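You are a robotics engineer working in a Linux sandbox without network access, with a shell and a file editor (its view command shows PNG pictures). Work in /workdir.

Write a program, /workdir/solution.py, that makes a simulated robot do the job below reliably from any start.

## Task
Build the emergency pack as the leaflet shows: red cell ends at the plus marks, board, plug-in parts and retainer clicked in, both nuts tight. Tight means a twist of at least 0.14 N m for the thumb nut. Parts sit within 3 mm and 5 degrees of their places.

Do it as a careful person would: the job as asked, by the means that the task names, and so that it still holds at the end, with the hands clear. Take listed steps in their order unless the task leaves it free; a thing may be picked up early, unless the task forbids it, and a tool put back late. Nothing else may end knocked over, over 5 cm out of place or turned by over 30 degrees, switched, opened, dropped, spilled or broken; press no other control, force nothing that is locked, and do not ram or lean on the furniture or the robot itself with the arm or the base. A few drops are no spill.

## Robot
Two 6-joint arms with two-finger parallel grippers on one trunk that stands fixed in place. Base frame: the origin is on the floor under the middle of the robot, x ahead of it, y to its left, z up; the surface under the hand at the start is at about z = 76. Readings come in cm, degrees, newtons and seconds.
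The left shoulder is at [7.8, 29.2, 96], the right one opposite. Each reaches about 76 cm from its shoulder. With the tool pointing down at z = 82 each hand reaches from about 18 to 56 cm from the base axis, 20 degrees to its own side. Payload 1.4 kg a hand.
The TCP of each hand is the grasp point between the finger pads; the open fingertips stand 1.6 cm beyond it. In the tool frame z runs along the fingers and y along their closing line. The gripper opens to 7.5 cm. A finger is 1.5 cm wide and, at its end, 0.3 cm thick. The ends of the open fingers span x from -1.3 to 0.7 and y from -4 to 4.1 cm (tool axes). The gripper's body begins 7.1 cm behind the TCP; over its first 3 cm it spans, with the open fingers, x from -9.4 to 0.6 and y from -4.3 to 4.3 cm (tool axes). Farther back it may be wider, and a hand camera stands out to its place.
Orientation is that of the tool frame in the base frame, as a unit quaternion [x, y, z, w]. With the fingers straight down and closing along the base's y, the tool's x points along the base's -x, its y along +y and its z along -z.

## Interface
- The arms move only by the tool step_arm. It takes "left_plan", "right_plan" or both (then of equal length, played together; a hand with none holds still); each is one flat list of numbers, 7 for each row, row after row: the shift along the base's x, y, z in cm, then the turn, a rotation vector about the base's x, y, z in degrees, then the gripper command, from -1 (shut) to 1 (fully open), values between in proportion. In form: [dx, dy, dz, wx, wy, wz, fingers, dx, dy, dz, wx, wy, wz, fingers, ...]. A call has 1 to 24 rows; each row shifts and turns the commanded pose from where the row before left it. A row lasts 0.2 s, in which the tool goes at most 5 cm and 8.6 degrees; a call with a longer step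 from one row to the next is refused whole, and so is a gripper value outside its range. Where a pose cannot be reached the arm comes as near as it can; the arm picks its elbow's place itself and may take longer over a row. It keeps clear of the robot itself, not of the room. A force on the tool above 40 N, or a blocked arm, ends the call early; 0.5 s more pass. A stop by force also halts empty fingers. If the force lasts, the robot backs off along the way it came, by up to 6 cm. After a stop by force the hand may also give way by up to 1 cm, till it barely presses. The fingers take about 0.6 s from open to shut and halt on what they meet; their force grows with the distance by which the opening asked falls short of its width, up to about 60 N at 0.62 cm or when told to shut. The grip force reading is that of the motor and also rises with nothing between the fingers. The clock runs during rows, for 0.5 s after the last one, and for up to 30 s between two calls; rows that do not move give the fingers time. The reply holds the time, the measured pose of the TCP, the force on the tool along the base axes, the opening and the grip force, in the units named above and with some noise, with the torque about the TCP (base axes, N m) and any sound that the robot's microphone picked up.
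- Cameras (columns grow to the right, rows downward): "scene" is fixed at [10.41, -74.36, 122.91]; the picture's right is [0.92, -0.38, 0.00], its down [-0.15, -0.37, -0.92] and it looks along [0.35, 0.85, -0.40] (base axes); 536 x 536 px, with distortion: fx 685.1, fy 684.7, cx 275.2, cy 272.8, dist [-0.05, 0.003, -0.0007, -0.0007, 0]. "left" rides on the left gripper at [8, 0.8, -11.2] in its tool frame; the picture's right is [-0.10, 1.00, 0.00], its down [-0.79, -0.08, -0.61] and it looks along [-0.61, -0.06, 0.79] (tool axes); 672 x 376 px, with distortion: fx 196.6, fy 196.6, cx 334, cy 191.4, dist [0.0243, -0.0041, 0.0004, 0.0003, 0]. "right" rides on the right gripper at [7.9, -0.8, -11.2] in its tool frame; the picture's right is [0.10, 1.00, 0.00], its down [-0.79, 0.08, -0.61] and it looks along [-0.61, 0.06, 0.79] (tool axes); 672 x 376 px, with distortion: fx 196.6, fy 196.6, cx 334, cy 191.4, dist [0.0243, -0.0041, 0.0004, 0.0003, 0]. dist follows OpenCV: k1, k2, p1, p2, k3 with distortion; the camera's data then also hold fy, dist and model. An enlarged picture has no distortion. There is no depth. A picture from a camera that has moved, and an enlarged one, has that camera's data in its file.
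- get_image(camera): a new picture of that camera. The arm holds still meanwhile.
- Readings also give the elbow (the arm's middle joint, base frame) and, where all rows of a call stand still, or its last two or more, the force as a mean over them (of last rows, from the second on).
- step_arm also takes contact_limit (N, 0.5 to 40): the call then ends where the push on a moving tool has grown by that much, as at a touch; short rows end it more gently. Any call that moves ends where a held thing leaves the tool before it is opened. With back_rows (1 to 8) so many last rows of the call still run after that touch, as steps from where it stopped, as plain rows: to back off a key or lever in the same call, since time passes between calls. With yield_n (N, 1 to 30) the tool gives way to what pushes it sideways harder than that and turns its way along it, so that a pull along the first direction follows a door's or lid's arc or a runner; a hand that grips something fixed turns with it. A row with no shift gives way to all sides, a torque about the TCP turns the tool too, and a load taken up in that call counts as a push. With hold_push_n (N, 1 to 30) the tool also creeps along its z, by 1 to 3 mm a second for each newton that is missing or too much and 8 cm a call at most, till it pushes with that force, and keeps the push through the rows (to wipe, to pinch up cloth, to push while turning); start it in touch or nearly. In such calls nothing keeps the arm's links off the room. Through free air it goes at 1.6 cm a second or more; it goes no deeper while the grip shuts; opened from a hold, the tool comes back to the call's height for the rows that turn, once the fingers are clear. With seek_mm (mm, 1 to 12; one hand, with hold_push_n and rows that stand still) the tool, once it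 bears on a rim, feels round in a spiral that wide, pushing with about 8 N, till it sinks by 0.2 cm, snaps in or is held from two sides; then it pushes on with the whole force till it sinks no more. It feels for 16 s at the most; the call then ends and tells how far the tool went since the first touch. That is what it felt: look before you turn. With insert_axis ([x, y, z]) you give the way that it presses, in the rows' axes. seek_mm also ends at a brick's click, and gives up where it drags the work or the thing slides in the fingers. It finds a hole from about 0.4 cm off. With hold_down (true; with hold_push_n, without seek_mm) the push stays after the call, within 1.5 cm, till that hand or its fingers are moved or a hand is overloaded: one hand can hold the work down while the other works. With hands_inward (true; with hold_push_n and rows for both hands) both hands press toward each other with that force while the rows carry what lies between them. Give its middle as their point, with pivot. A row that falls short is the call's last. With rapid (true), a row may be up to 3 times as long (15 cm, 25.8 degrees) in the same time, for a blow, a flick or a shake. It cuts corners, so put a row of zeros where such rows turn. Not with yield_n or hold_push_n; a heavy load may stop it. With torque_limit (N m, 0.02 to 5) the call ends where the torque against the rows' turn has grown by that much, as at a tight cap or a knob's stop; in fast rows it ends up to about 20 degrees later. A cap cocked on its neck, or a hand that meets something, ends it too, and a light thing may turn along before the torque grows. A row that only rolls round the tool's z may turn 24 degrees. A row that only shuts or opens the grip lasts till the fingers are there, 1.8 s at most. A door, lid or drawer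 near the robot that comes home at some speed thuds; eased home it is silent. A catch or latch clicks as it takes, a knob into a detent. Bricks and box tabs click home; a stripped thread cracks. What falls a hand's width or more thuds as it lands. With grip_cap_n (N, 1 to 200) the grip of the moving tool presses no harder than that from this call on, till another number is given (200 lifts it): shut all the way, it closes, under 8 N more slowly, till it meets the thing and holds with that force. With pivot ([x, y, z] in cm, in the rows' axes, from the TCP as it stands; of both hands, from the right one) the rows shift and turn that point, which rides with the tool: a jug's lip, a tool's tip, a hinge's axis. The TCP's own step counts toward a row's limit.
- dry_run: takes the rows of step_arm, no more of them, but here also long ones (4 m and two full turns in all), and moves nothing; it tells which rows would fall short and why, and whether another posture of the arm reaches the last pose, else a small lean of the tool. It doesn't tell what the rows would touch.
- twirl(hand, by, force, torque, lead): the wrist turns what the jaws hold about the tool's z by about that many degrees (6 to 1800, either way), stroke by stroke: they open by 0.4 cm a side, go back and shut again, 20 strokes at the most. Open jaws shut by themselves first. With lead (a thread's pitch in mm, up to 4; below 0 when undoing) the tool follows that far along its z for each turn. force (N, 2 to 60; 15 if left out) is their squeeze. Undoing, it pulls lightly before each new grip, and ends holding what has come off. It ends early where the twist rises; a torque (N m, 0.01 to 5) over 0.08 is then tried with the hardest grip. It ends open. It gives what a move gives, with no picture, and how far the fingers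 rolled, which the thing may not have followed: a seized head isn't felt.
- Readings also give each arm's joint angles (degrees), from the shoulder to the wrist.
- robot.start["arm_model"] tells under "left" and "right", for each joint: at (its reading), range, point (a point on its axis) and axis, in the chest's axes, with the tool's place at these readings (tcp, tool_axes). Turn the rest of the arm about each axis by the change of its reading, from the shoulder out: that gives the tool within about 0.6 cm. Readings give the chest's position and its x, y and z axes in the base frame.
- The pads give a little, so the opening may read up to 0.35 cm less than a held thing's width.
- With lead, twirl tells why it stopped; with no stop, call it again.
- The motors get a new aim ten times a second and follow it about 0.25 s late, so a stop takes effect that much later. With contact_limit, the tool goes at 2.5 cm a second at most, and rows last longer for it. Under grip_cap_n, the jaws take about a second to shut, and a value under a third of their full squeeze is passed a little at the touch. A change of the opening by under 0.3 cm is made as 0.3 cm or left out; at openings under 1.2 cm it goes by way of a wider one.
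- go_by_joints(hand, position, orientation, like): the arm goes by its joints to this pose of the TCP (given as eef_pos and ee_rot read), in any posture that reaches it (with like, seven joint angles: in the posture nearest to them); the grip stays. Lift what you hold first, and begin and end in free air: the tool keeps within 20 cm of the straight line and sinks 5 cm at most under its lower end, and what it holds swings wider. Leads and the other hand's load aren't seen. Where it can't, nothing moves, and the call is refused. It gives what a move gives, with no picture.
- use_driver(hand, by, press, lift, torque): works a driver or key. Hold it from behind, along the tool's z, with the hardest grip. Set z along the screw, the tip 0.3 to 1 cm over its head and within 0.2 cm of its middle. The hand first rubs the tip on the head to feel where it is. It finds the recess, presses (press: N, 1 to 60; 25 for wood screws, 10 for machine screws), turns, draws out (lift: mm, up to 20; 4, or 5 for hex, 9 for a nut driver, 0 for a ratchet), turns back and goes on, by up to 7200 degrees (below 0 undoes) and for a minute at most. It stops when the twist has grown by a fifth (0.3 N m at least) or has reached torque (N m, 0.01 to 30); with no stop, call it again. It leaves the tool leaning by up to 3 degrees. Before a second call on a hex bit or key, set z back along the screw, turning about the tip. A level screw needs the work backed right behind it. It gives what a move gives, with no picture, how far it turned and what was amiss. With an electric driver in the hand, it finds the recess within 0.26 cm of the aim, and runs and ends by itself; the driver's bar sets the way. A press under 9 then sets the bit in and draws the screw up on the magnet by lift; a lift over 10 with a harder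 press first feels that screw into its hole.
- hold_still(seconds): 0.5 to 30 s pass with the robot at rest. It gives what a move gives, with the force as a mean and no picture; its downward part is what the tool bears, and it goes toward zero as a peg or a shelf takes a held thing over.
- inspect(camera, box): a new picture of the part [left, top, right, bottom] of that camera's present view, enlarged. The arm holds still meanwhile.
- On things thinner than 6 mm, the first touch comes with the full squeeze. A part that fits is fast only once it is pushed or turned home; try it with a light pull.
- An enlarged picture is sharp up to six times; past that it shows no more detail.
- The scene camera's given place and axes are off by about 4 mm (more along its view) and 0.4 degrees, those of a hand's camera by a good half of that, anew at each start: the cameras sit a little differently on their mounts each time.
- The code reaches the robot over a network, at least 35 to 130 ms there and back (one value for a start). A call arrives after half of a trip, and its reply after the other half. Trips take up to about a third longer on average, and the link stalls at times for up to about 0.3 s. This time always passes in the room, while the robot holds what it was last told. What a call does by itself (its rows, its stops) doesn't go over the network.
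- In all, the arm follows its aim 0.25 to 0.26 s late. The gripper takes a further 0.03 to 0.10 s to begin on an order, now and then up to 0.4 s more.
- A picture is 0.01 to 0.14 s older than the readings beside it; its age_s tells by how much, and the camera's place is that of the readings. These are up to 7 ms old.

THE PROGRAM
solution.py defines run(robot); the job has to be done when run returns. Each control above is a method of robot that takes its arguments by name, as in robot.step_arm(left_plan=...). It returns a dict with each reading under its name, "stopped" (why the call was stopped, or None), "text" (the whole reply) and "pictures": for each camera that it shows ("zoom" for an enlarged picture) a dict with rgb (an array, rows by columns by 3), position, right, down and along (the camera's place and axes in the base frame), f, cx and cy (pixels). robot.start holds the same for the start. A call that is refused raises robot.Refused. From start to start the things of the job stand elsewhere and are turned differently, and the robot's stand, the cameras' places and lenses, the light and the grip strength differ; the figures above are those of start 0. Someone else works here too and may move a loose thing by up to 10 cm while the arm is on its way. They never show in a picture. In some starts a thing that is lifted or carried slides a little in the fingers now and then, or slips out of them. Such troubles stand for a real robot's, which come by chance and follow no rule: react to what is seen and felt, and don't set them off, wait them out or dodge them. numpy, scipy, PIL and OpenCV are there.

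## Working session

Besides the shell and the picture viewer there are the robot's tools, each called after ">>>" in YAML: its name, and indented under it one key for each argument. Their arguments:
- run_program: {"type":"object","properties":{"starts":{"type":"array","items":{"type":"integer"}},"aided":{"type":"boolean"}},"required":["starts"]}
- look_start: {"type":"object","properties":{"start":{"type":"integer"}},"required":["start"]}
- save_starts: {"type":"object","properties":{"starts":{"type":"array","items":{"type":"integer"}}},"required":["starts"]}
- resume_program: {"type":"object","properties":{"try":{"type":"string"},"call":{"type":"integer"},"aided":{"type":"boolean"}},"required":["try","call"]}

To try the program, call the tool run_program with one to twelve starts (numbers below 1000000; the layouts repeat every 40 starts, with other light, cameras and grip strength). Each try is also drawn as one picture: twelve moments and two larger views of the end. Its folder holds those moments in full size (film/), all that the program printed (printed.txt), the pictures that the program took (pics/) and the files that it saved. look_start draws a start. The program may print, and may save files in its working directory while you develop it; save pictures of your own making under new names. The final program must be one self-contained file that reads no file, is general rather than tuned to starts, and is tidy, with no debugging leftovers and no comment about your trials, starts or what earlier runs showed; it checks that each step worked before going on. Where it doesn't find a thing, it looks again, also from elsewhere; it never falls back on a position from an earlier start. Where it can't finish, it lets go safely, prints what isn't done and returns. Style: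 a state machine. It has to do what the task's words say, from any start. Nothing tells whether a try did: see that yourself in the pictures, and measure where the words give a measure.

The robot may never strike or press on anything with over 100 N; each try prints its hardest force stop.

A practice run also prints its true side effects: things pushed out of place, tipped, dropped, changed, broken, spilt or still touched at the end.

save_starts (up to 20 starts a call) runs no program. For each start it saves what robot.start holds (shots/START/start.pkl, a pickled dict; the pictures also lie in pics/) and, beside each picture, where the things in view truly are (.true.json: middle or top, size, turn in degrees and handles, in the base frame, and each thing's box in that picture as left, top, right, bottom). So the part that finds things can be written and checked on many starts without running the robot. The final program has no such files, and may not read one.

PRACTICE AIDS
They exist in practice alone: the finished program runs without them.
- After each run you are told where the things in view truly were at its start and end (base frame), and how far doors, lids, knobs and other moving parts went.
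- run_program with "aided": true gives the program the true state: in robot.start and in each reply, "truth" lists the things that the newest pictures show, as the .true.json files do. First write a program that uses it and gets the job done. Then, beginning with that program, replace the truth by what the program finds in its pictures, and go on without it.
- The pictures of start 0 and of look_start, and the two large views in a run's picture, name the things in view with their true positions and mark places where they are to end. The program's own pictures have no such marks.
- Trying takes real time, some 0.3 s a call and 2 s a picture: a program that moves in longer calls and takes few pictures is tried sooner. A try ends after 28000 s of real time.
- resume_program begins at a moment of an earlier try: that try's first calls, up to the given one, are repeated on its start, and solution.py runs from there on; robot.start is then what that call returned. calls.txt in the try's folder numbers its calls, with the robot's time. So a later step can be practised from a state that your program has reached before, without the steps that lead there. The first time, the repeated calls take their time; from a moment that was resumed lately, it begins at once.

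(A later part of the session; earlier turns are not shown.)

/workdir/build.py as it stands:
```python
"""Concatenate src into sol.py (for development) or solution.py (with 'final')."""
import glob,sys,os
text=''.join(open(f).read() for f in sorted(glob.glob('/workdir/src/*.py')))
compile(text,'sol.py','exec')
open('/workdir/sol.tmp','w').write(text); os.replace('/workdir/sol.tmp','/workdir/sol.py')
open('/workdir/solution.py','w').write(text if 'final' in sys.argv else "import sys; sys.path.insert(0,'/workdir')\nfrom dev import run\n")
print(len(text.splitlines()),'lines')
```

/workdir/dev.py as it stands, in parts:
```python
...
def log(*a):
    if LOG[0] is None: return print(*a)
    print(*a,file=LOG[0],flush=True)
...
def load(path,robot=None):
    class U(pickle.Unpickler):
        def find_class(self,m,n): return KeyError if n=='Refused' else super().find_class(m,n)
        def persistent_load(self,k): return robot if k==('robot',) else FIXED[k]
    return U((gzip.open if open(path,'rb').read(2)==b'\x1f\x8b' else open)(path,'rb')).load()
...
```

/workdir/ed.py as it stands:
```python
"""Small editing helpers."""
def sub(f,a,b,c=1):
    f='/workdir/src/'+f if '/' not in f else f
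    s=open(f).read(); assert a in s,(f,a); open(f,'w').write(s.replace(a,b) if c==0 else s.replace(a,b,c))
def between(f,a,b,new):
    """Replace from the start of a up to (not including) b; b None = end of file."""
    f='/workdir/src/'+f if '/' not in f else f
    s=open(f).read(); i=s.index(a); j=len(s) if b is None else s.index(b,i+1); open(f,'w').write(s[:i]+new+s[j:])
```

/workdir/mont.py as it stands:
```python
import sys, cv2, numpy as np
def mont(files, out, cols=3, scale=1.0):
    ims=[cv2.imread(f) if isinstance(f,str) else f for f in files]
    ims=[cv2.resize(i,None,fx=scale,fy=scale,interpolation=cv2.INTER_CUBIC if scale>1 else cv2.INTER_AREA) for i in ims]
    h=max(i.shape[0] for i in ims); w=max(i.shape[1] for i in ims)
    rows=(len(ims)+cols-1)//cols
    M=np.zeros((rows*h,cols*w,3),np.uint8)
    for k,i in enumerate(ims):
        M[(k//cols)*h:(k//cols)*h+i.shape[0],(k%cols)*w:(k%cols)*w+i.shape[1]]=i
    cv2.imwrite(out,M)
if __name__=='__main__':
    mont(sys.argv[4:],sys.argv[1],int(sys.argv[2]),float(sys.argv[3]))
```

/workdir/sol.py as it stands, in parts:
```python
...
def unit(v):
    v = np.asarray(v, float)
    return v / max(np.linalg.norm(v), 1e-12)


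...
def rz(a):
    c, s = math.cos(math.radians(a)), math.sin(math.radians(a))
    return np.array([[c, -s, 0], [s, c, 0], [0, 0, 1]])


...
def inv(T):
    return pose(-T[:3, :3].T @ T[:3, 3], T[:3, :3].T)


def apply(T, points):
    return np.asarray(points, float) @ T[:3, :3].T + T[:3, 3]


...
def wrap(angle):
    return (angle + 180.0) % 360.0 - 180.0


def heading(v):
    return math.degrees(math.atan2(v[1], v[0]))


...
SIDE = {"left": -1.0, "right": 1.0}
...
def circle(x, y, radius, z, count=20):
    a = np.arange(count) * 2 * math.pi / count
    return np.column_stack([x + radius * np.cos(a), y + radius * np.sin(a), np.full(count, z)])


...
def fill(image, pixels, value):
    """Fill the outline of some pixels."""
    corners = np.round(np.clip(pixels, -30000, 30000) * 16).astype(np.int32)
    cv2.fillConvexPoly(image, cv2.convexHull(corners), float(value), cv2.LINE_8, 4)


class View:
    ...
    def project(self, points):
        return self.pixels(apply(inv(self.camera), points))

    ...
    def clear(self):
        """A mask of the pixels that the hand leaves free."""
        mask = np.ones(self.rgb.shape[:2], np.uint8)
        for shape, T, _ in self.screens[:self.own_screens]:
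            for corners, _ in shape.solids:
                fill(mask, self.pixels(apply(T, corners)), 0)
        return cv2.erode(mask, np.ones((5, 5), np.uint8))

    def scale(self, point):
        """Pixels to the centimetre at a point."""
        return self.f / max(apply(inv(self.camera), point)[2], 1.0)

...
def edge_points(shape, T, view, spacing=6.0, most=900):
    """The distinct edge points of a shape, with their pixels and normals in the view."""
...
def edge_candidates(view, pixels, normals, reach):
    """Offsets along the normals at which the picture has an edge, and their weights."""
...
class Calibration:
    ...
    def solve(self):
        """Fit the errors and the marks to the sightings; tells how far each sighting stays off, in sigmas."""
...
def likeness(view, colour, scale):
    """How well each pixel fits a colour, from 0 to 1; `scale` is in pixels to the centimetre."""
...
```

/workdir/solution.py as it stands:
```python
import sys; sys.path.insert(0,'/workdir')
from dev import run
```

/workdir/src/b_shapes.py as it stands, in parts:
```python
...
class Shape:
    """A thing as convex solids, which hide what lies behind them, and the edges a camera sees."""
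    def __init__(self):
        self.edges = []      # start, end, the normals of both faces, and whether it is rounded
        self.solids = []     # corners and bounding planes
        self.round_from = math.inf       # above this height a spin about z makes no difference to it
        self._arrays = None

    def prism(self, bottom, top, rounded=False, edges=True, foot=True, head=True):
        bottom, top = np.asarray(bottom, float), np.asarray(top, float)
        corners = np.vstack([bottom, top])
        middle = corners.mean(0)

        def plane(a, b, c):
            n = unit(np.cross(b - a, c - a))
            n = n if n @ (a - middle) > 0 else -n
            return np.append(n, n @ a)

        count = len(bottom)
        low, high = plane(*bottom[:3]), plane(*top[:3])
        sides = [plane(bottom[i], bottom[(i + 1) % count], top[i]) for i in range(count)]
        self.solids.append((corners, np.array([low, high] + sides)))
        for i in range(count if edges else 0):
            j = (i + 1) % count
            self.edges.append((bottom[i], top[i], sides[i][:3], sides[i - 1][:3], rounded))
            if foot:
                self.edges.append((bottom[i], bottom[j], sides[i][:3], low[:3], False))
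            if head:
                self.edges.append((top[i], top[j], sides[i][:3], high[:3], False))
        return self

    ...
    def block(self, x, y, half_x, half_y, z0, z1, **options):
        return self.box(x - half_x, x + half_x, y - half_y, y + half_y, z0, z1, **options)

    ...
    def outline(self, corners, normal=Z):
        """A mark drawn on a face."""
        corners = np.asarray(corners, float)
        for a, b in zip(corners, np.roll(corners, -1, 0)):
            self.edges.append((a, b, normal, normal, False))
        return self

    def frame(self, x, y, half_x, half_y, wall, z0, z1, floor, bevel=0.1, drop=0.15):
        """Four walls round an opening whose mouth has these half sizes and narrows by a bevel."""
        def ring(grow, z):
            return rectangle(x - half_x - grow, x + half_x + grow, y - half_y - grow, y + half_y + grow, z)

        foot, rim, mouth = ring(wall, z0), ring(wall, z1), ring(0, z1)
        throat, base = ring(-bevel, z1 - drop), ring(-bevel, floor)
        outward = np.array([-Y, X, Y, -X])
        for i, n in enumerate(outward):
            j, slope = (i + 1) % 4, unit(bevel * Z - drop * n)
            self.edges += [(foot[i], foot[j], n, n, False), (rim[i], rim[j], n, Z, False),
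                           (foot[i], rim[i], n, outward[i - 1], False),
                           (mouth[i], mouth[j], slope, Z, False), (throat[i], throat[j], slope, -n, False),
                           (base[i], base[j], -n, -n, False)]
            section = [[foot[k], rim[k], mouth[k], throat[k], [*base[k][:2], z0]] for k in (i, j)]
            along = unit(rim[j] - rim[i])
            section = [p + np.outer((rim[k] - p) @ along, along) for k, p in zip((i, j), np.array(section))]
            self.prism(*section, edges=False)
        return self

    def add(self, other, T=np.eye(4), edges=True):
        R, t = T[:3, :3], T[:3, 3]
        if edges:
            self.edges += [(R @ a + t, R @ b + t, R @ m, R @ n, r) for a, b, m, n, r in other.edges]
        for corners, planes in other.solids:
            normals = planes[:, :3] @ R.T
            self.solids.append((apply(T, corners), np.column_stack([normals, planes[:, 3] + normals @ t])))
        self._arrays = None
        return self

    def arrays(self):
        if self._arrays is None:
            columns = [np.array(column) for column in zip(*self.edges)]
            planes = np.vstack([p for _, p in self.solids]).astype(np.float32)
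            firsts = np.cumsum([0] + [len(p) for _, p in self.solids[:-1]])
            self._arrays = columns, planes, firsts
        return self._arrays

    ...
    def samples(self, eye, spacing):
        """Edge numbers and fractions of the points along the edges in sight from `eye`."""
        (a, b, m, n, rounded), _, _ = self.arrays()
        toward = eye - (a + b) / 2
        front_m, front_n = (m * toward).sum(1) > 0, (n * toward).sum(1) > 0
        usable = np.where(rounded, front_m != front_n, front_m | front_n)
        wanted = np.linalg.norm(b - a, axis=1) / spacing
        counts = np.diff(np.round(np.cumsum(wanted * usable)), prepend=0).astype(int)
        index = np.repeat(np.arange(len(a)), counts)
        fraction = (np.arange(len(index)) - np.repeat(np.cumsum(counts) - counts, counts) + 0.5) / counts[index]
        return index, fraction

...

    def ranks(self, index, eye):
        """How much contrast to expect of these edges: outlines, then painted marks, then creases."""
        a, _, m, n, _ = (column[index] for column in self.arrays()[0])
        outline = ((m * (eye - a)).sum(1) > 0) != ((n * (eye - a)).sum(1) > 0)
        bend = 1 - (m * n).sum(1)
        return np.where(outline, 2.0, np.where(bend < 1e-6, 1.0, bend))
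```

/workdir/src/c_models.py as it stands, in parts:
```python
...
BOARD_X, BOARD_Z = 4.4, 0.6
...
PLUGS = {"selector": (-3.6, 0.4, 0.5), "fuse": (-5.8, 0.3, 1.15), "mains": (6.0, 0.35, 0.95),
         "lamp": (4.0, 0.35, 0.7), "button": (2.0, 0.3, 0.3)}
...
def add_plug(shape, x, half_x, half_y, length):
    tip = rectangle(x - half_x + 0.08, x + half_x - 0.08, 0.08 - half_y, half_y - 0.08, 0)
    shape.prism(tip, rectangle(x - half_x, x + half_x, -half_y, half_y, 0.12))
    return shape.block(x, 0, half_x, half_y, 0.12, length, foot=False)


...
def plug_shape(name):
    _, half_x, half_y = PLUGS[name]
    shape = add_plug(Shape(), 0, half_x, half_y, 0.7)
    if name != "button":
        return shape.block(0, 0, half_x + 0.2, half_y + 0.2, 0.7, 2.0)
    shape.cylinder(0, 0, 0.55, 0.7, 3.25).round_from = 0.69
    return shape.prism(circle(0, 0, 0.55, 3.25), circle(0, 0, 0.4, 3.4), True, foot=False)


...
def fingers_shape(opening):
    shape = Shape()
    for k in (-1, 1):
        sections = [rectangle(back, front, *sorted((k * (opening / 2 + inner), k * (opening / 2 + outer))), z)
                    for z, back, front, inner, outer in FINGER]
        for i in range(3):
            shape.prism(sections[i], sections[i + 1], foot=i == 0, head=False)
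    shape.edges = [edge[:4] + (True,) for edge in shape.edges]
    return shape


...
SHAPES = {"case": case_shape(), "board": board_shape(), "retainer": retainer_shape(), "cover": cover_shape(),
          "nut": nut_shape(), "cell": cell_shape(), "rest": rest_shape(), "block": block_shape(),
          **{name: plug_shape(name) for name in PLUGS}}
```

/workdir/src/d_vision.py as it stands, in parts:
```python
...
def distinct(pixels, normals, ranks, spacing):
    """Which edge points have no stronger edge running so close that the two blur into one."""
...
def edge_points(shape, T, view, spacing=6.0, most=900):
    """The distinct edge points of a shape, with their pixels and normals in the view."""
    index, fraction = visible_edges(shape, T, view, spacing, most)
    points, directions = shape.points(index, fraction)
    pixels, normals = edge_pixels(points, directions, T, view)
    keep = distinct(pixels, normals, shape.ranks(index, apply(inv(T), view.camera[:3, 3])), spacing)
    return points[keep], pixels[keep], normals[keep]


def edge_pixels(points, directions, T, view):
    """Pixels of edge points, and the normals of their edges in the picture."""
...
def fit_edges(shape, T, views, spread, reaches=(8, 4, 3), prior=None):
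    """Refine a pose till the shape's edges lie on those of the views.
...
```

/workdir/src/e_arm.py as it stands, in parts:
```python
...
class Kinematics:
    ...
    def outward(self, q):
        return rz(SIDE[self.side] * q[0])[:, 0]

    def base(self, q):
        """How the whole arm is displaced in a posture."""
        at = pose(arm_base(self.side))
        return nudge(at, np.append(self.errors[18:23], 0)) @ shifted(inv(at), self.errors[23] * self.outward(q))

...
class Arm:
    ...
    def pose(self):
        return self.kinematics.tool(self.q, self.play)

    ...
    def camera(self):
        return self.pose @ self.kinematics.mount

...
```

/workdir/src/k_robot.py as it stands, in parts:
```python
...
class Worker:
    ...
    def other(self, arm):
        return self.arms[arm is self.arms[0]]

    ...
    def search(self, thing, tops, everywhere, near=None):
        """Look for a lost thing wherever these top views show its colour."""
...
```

View /workdir/tmp/m.jpg

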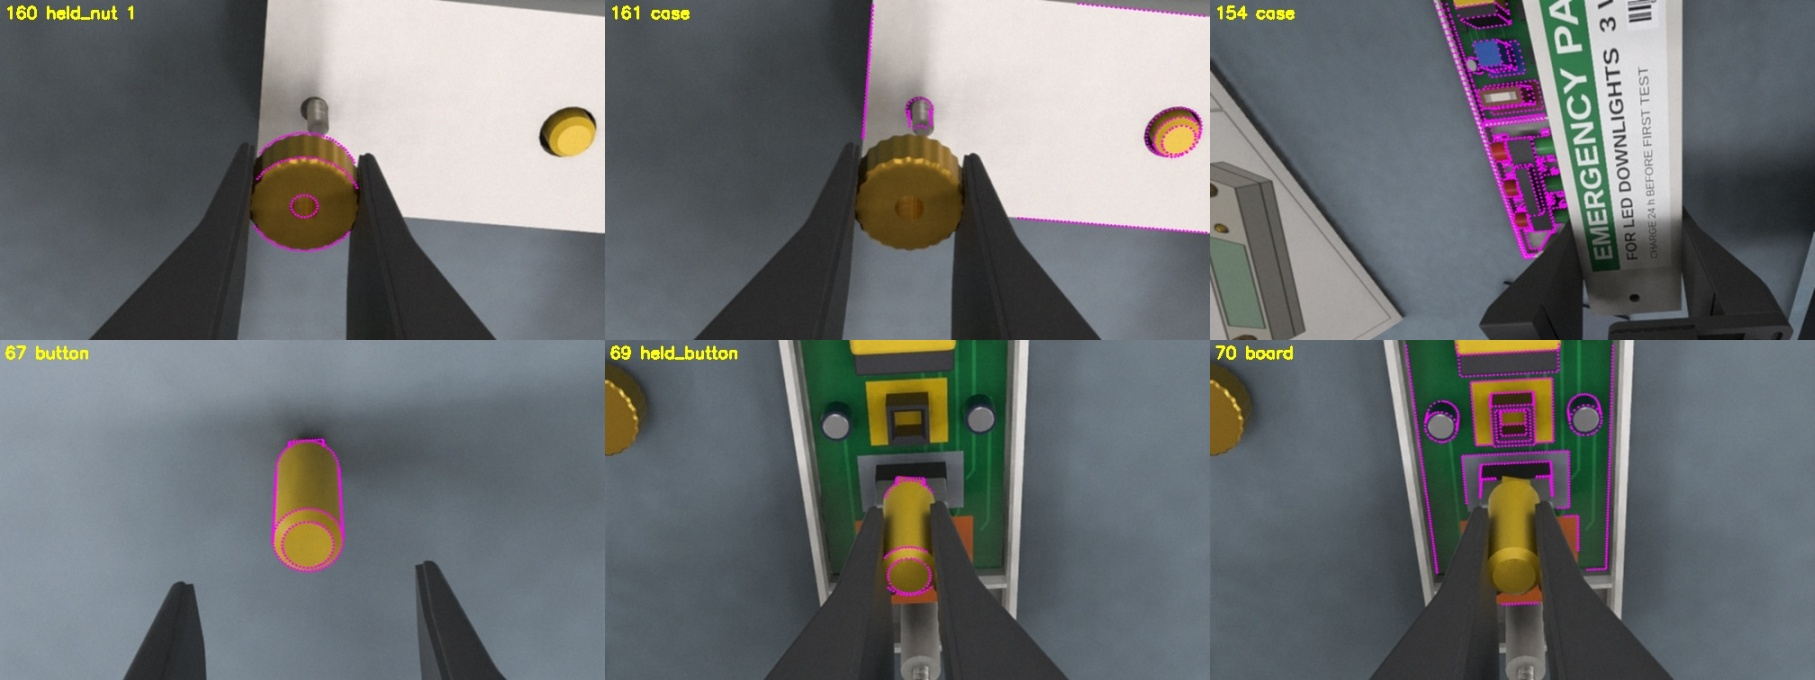

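```bash
cd /workdir && cat > tmp/t2.py <<'EOF'
from dev import *
for f in sorted(glob.glob('runs/023_*/st/*LOCATE.pkl')):
    job,*_=load(f); C=job.worker.calibration; V={v for v,_ in C.sightings}; base={v:v.posture for v in V}
    out=[]
    for k1,k5 in ((1,1),(0.5,1),(0,1),(-0.5,1),(-1,1),(1,0),(1,-1)):
        for v in V: s,q,p=base[v]; v.posture=(s,q,p*[k1,1,1,1,k5,1])
        m=np.array(list(C.solve().values())); out.append(np.mean(np.minimum(m,8)**2))
    print(f[5:18],len(C.sightings),np.array(out).round(1))
EOF
./py tmp/t2.py; d=runs/025_start0/dbg; python3 mont.py tmp/m.jpg 3 0.9 $d/044*jpg $d/045*jpg $d/054*jpg
```

```text
023_start1/st 28 [6.2 6.1 7.  7.6 8.7 5.5 6.1]
023_start10/s 28 [ 7.5  6.9  7.4  8.9 10.9  6.   5.7]
023_start13/s 29 [4.2 4.2 4.8 6.1 8.1 4.1 4.7]
023_start14/s 35 [10.9 10.1 10.6 12.5 15.3 10.3 10. ]
023_start19/s 26 [8.9 7.5 7.2 7.9 9.4 7.6 7.3]
023_start2/st 28 [5.3 4.3 4.3 5.2 7.3 5.8 7.2]
023_start5/st 28 [10.1  9.   8.9  9.7 11.6  9.6  9.9]
023_start9/st 9 [3.9 3.9 4.2 4.7 5.6 3.9 3.9]
```

View /workdir/tmp/m.jpg

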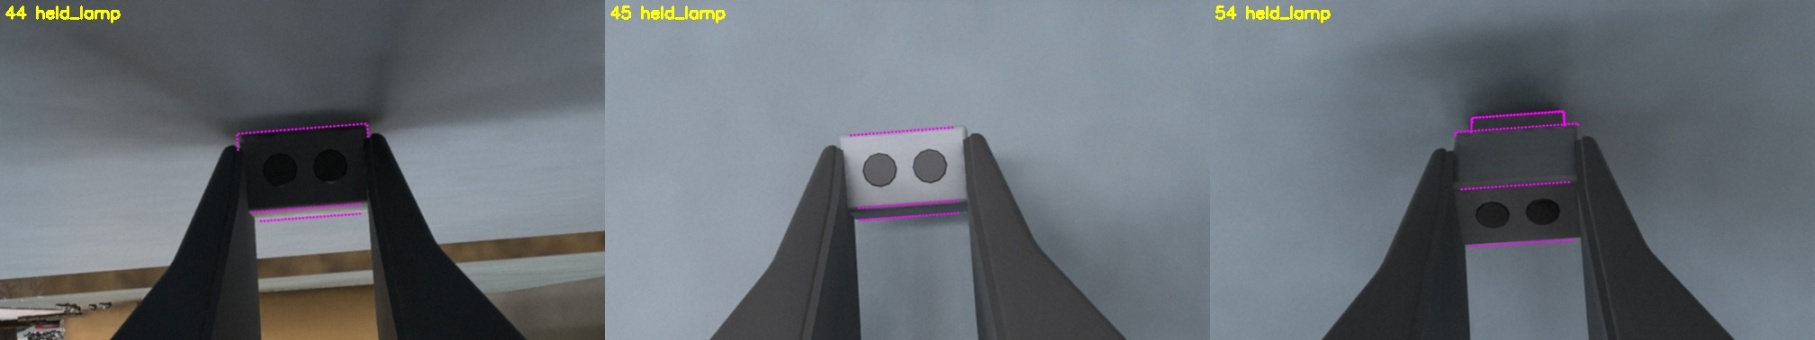

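```bash
cd /workdir && cat > tmp/e.py <<'EOF'
from ed import *
f='b_shapes.py'
sub(f,"the normals of both faces, and whether it is rounded","the normals of both faces, whether it is one of a round side, and its fillet")
sub(f,"edges=True, foot=True, head=True):","edges=True, foot=True, head=True, fillet=0.0):")
sub(f,"sides[i - 1][:3], rounded))","sides[i - 1][:3], rounded, fillet))")
sub(f,"low[:3], False))","low[:3], False, fillet))")
sub(f,"high[:3], False))","high[:3], False, fillet))")
sub(f,"normal, normal, False))","normal, normal, False, 0.0))")
between(f,"            self.edges += [(foot[i], foot[j]","            section = [[foot","""            self.edges += [(*edge, False, 0.0) for edge in (
                (foot[i], foot[j], n, n), (rim[i], rim[j], n, Z), (foot[i], rim[i], n, outward[i - 1]),
                (mouth[i], mouth[j], slope, Z), (throat[i], throat[j], slope, -n), (base[i], base[j], -n, -n))]
""")
sub(f,"R @ n, r) for a, b, m, n, r in other.edges]","R @ n, *rest) for a, b, m, n, *rest in other.edges]")
sub(f,"(a, b, m, n, rounded), _, _ =","(a, b, m, n, rounded, _), _, _ =")
between(f,"    def ranks(",None,'''    def ranks(self, index, eye):
        """How much contrast to expect of these edges: outlines, then painted marks, then creases."""
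        a, _, m, n, _, _ = (column[index] for column in self.arrays()[0])
        outline = ((m * (eye - a)).sum(1) > 0) != ((n * (eye - a)).sum(1) > 0)
        bend = 1 - (m * n).sum(1)
        return np.where(outline, 2.0, np.where(bend < 1e-6, 1.0, bend))

    def insets(self, index, eye):
        """How far from their sharp corners these edges appear, because of their fillets."""
        a, b, m, n, _, fillet = (column[index] for column in self.arrays()[0])
        out = np.cross(b - a, eye - a)
        out = np.where(self.ranks(index, eye)[:, None] == 2, out * (out * (m + n)).sum(1)[:, None], m + n)
        return fillet[:, None] * (out / (np.linalg.norm(out, axis=1)[:, None] + 1e-12) - m - n)
''')
sub('c_models.py',"edge[:4] + (True,) for","edge[:4] + (True, 0.0) for")
sub('c_models.py',"half_y + 0.2, 0.7, 2.0)","half_y + 0.2, 0.7, 2.0, fillet=0.1)")
between('d_vision.py',"    points, directions = shape.points(index, fraction)\n    pixels, normals","    return points[keep], pixels","""    points, directions = shape.points(index, fraction)
    eye = apply(inv(T), view.camera[:3, 3])
    points = points + shape.insets(index, eye)
    pixels, normals = edge_pixels(points, directions, T, view)
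    keep = distinct(pixels, normals, shape.ranks(index, eye), spacing)
""")
EOF
PYTHONPATH=. python3 tmp/e.py && python3 build.py && cat > tmp/t3.py <<'EOF'
from dev import *
import re
def fix(view):
    for s,_,_ in view.screens:
        s.edges=[e if len(e)==6 else e+(0.0,) for e in s.edges]; s._arrays=None
fs=[f for f in sorted(glob.glob('runs/025_start0/dbg/*.pkl')) if re.search('_(held_)?(selector|fuse|mains|lamp).pkl',f)]
rows=[]
for f in fs:
    view,items=load(f); fix(view); name=f[:-4].split('_')[-1]; T=items[0][1]; _,hx,hy=PLUGS[name]; row=[]
    if f.split('/')[-1][:3] in('045','046','054','055','057','047'): continue
    for r in (0,0.05,0.08,0.11,0.15):
        sh=add_plug(Shape(),0,hx,hy,0.7).block(0,0,hx+0.2,hy+0.2,0.7,2.0,fillet=r)
        fit=fit_edges(sh,T,[view],[0.04]*3+[2]*3); row.append((fit.support,fit.swell))
    rows.append(row)
print(len(rows),np.mean(rows,0).T.round(3).tolist(),np.min(rows,0).T[0])
prev=None
for f in sorted(glob.glob('runs/025_start0/dbg/*.pkl')):
    if re.search(r'\d_(board|case).pkl',f):
        view,items=load(f); T=items[0][1]; T=T if 'case' in f else T@pose([-BOARD_X,0,-BOARD_Z]); s,q,p=view.posture
        loc=apply(inv(T),view.camera[:3,3])*[1,0,0]; az=SIDE[s]*q[0]; tang=rz(az)[:,1]*SIDE[s]; rad=rz(az)[:,0]
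        if prev and prev[0]==s and abs(q[0]-prev[1][0])<3:
            d=apply(T,loc)-apply(prev[3],loc); print(f[-13:-4],s,'dq',(q-prev[1]).round(2),'play',prev[2][[0,4]],p[[0,4]],'tang %.2f rad %.2f z %.2f'%(d@tang,d@rad,d[2]))
        prev=s,q,p,T
EOF
./py tmp/t3.py
```

```text
2606 lines
42 [[0.789, 0.836, 0.838, 0.82, 0.778], [-0.015, -0.008, -0.002, 0.003, 0.004]] [0.62 0.66 0.63 0.58 0.55]
012_board left dq [-0.79  0.65  3.44 -5.15 -1.31  0.01] play [0.1  0.08] [ 0.03 -0.08] tang 0.18 rad 0.06 z 0.00
013_board left dq [ 0.32 -1.22 -1.7   3.03  0.12 -0.41] play [ 0.03 -0.08] [-0.07 -0.08] tang 0.02 rad 0.03 z 0.02
021_board left dq [-1.89 -2.24  3.41 -0.07  1.2  -1.64] play [-0.07 -0.08] [0.08 0.06] tang -0.11 rad -0.02 z -0.04
023_board left dq [-0.65 -0.13  4.62 -6.29 -1.43 -0.16] play [0.08 0.06] [-0.    0.08] tang 0.09 rad 0.04 z -0.02
024_board left dq [-0.15 -1.19 -1.91  3.51 -0.4  -0.89] play [-0.    0.08] [ 0.02 -0.08] tang -0.09 rad -0.03 z 0.04
037_board left dq [-0.27 -0.36  4.58 -5.02 -0.56 -0.29] play [ 0.1  -0.07] [0.1  0.08] tang 0.25 rad 0.01 z -0.05
038_board left dq [-0.01 -1.34 -0.82  2.03 -0.1   0.16] play [0.1  0.08] [-0.02  0.08] tang 0.02 rad -0.02 z -0.04
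056_board left dq [-1.73 -4.68  7.45 -2.04 -0.44 -0.86] play [-0.02  0.08] [ 0.1  -0.08] tang -0.22 rad -0.02 z 0.09
058_board left dq [-0.44  0.72  2.85 -4.12 -0.11  0.08] play [ 0.1  -0.08] [-0.03 -0.04] tang 0.20 rad 0.01 z -0.04
059_board left dq [ 0.08 -0.31 -2.44  3.46 -0.6  -0.61] play [-0.03 -0.04] [-0.   -0.08] tang -0.03 rad -0.00 z -0.03
070_board left dq [ 0.76  3.85 -8.44  9.69  6.52  2.53] play [-0.   -0.08] [ 0.07 -0.06] tang -0.22 rad -0.03 z 0.03
072_board left dq [-0.73  2.06  0.94 -2.48  0.01  4.06] play [ 0.07 -0.06] [-0.1   0.03] tang 0.15 rad -0.00 z -0.02
074_board left dq [ 0.83 -0.91 -3.    3.72  0.39 -2.09] play [-0.1   0.03] [ 0.1  -0.08] tang 0.07 rad 0.02 z -0.05
076_board left dq [-0.44  0.92  3.35 -3.85 -0.3   2.07] play [ 0.1  -0.08] [-0.06  0.05] tang -0.11 rad -0.00 z 0.03
078_board left dq [ 0.39 -1.75 -1.72  2.97 -0.08 -5.37] play [-0.06  0.05] [-0.08 -0.08] tang -0.03 rad -0.01 z -0.05
080_board left dq [-0.28  1.83  1.34 -3.1   0.35  4.92] play [-0.08 -0.08] [-0.01  0.03] tang 0.05 rad -0.01 z 0.01
082_board left dq [-0.04 -1.6  -1.69  3.16 -0.12  0.53] play [-0.01  0.03] [-0.1  -0.08] tang 0.03 rad 0.03 z -0.02
084_board left dq [-0.23  1.62  1.64 -2.68 -0.04 -0.08] play [-0.1  -0.08] [-0.1  -0.08] tang -0.04 rad -0.01 z 0.02
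086_board left dq [ 0.41 -1.22 -2.63  3.38 -0.09  0.25] play [-0.1  -0.08] [ 0.1  -0.08] tang 0.04 rad -0.01 z -0.02
088_board left dq [-0.41  1.22  2.67 -3.76  0.12 -0.16] play [ 0.1  -0.08] [-0.09  0.04] tang -0.04 rad -0.02 z 0.03
090_board left dq [ 0.7  -2.21 -0.97  2.75  0.28 -1.65] play [-0.09  0.04] [ 0.1  -0.08] tang -0.04 rad -0.00 z -0.03
092_board left dq [-0.21  1.54  2.32 -3.3   0.05  1.16] play [ 0.1  -0.08] [0.1  0.06] tang 0.08 rad 0.02 z 0.06
094_board left dq [-0.2  -0.24 -4.48  4.67 -0.68 -0.22] play [0.1  0.06] [-0.1  -0.08] tang -0.03 rad -0.01 z -0.04
096_board left dq [-1.49  3.34 -1.58 -1.69  0.44 19.47] play [-0.1  -0.08] [ 0.1  -0.06] tang -0.01 rad 0.03 z 0.04
098_board left dq [  1.59  -2.96   0.81   2.28  -0.49 -18.39] play [ 0.1  -0.06] [ 0.1  -0.08] tang 0.03 rad -0.03 z -0.05
100_board left dq [  1.22  -3.53  11.44  -8.46   1.   -19.36] play [ 0.1  -0.08] [-0.1  -0.04] tang -0.02 rad -0.01 z 0.02
105_board left dq [-0.7   0.96 -6.26  5.17 -0.15 13.74] play [-0.1  -0.04] [ 0.1  -0.04] tang -0.21 rad -0.06 z 0.06
107_board left dq [-0.59  1.74  1.22 -2.49 -0.44 -0.92] play [ 0.1  -0.04] [-0.05 -0.08] tang 0.13 rad 0.00 z -0.01
108_board left dq [ 0.36 -0.68 -2.47  3.15  0.33  0.21] play [-0.05 -0.08] [0.05 0.08] tang 0.09 rad 0.06 z 0.01
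/115_case left dq [-0.25  2.41  1.05 -2.55 -0.54 -0.97] play [-0.1  -0.08] [-0.06 -0.02] tang -0.13 rad 0.03 z 0.03
/116_case left dq [ 0.1  -1.72 -1.21  3.06  0.04  0.79] play [-0.06 -0.02] [ 0.04 -0.08] tang -0.07 rad -0.07 z 0.00
/126_case left dq [ 0.42  2.68  1.25 -3.35 -0.4   0.29] play [-0.1   0.04] [ 0.06 -0.06] tang -0.13 rad 0.02 z 0.04
/127_case left dq [-0.49 -1.76 -1.33  3.   -0.21  0.42] play [ 0.06 -0.06] [0.1  0.06] tang -0.02 rad -0.02 z 0.02
/137_case right dq [ 0.32 -0.35  5.25 -5.52  1.29  0.53] play [0.1  0.08] [-0.08  0.04] tang 0.15 rad 0.02 z 0.05
/138_case right dq [ 0.06 -0.64 -2.34  3.07 -0.24  0.2 ] play [-0.08  0.04] [-0.1  -0.03] tang -0.06 rad -0.01 z 0.02
/148_case left dq [ 0.17  2.26  1.2  -2.88 -0.39 -0.07] play [0.09 0.08] [ 0.1  -0.08] tang 0.03 rad 0.03 z 0.02
/149_case left dq [-0.4  -1.17 -1.52  2.81 -0.29  0.05] play [ 0.1  -0.08] [-0.02 -0.02] tang -0.00 rad -0.04 z 0.04
/155_case left dq [ -2.74  15.77 -17.31   1.83  -1.15  -2.69] play [-0.09 -0.08] [ 0.08 -0.03] tang 0.08 rad 0.03 z 0.04
```

```bash
cd /workdir && sed -i 's/fillet=0.1)/fillet=0.07)/' src/c_models.py && python3 build.py && cat > tmp/t4.py <<'EOF'
from dev import *
import re,copy
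def fix(view):
    for s,_,_ in view.screens:
        s.edges=[e if len(e)==6 else e+(0.0,) for e in s.edges]; s._arrays=None
shape=SHAPES['button']
def spin_scores(T,view,spins):
    gold=np.float32(2*likeness(view,'gold',1)-1); out=[]
    solids=[c for c,_ in shape.solids]
    px=view.project(apply(T,solids[0].mean(0)+circle(0,0,0.9,0,8))); px=np.vstack([px,view.project(apply(T,circle(0,0,0.6,0.8,8)))])
    low=np.clip(px.min(0),0,view.size-2).astype(int); high=np.clip(px.max(0),low+2,view.size).astype(int); k=4
    g=cv2.resize(gold[low[1]:high[1],low[0]:high[0]]*view.clear()[low[1]:high[1],low[0]:high[0]],None,fx=k,fy=k)
    for s in spins:
        best=-1e9
        for dz in (-0.06,-0.03,0,0.03,0.06):
            m=np.zeros(g.shape,np.float32); U=T@pose([0,0,dz],rz(s))
            for c in solids[:2]: fill(m,(view.project(apply(U,c))-low+0.5)*k-0.5,1)
            fill(m,(view.project(apply(T,solids[2]))-low+0.5)*k-0.5,1)
            best=max(best,(m*g).sum()/k/k)
        out.append(best)
    return np.array(out)
def edge_scores(T,view,spins):
    out=[]
    for s in spins:
        U=T@pose(rotation=rz(s)); p,px,n=edge_points(shape,U,view,1.5,3000); k=p[:,2]<0.69
        if k.sum()<3: out.append(0); continue
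        off,w=edge_candidates(view,px[k],n[k],4); a=unit(np.diff(view.project(apply(U,[[0,0,0],[0,0,1]])),axis=0)[0])
        out.append(max(((w*np.exp(-0.5*((off-d*(n[k]@a)[:,None])/0.7)**2)).max(1)-0.4).sum() for d in np.arange(-2,2.1,0.5)))
    return np.array(out)
spins=np.arange(-45,45,3); tiles=[]
for run in ('025','024'):
  L=open(f'runs/{run}_start0/log.txt').read()
  for f in sorted(glob.glob(f'runs/{run}_start0/dbg/*button.pkl')):
    n=int(f.split('/')[-1][:3]); view,items=load(f); fix(view); T=items[0][1]
    if n<30 or (run=='025' and 76<n<96): continue
    m=re.search(rf'\n    {n} held_button.*\n(?:      wide.*\n)?      held .*true yaw (\S+) tilt (\d+)',L)
    a,b=spin_scores(T,view,spins),edge_scores(T,view,spins); yaw=heading(T[:,0])
    w=lambda x:round(wrap(4*x)/4)
    print(run,n,f[-15:-4],'up %.2f'%T[2,2],'scale %.0f'%view.scale(T[:3,3]),'true',w(float(m[1])-yaw) if m and T[2,2]>0.9 else None,'area',spins[a.argmax()],'%.0f'%(a.max()-np.median(a)),'edge',spins[b.argmax()],'%.0f/%.0f'%(b.max(),np.median(b)))
    c=view.project(apply(T,[0,0,0.4])).astype(int); t=cv2.getRectSubPix(view.rgb,(110,110),tuple(map(float,c))); t=cv2.resize(t,(220,220),interpolation=cv2.INTER_CUBIC)[...,::-1].copy(); cv2.putText(t,str(n),(3,14),0,0.5,(0,255,255)); tiles.append(t)
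tiles+=[tiles[0]*0]*(-len(tiles)%8)
cv2.imwrite('tmp/m.jpg',np.vstack([np.hstack(tiles[i:i+8]) for i in range(0,len(tiles),8)]))
EOF
./py tmp/t4.py
```

```text
2606 lines
025 61 /061_button up 0.01 scale 64 true None area -3 152 edge 0 43/-37
025 62 held_button up 0.01 scale 71 true None area 0 173 edge 0 49/-27
025 63 held_button up 0.00 scale 71 true None area 0 167 edge 0 43/-28
025 64 /064_button up 0.01 scale 68 true None area -9 8 edge -9 2/-5
025 65 held_button up 0.03 scale 68 true None area -45 0 edge -45 0/0
025 66 held_button up 1.00 scale 68 true -17 area -45 0 edge -45 0/0
025 67 /067_button up 1.00 scale 62 true None area -15 67 edge -15 5/-11
025 68 held_button up 1.00 scale 71 true -13 area -12 130 edge -12 15/-19
025 69 held_button up 1.00 scale 50 true -8 area -9 58 edge -6 14/-13
025 71 held_button up 1.00 scale 56 true -11 area -15 20 edge -9 14/-12
025 73 held_button up 1.00 scale 50 true -8 area -6 60 edge -6 12/-13
025 75 held_button up 1.00 scale 57 true -14 area 6 18 edge -15 12/-13
025 97 held_button up 1.00 scale 49 true -7 area -6 54 edge -6 13/-11
025 99 held_button up 1.00 scale 54 true -5 area 9 11 edge -6 14/-11
025 101 held_button up 1.00 scale 71 true -3 area -3 150 edge -3 21/-20
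025 102 /102_button up 1.00 scale 62 true None area 0 84 edge -3 12/-12
025 103 held_button up 1.00 scale 71 true 0 area 0 137 edge 0 24/-17
025 104 held_button up 1.00 scale 51 true -1 area 0 53 edge 0 17/-11
025 106 held_button up 1.00 scale 55 true 0 area 0 24 edge 0 14/-10
025 109 seat_button up 1.00 scale 62 true None area 3 19 edge -45 0/0
024 106 /106_button up 0.01 scale 63 true None area -3 144 edge 0 44/-36
024 107 held_button up 0.01 scale 71 true None area 0 182 edge 0 33/-28
024 108 held_button up 0.00 scale 71 true None area 0 180 edge 0 36/-27
024 109 /109_button up 0.01 scale 68 true None area -21 11 edge -15 -0/-5
024 110 held_button up 0.01 scale 68 true None area -45 0 edge -45 0/0
024 111 held_button up 1.00 scale 68 true None area -45 0 edge -45 0/0
024 112 /112_button up 1.00 scale 62 true None area -12 64 edge -12 9/-9
024 113 held_button up 1.00 scale 71 true None area -3 144 edge -3 26/-20
024 114 held_button up 1.00 scale 51 true None area -6 57 edge -6 19/-11
024 116 held_button up 1.00 scale 56 true None area -12 27 edge -3 12/-11
024 119 seat_button up 1.00 scale 63 true None area -3 20 edge 30 2/0
```

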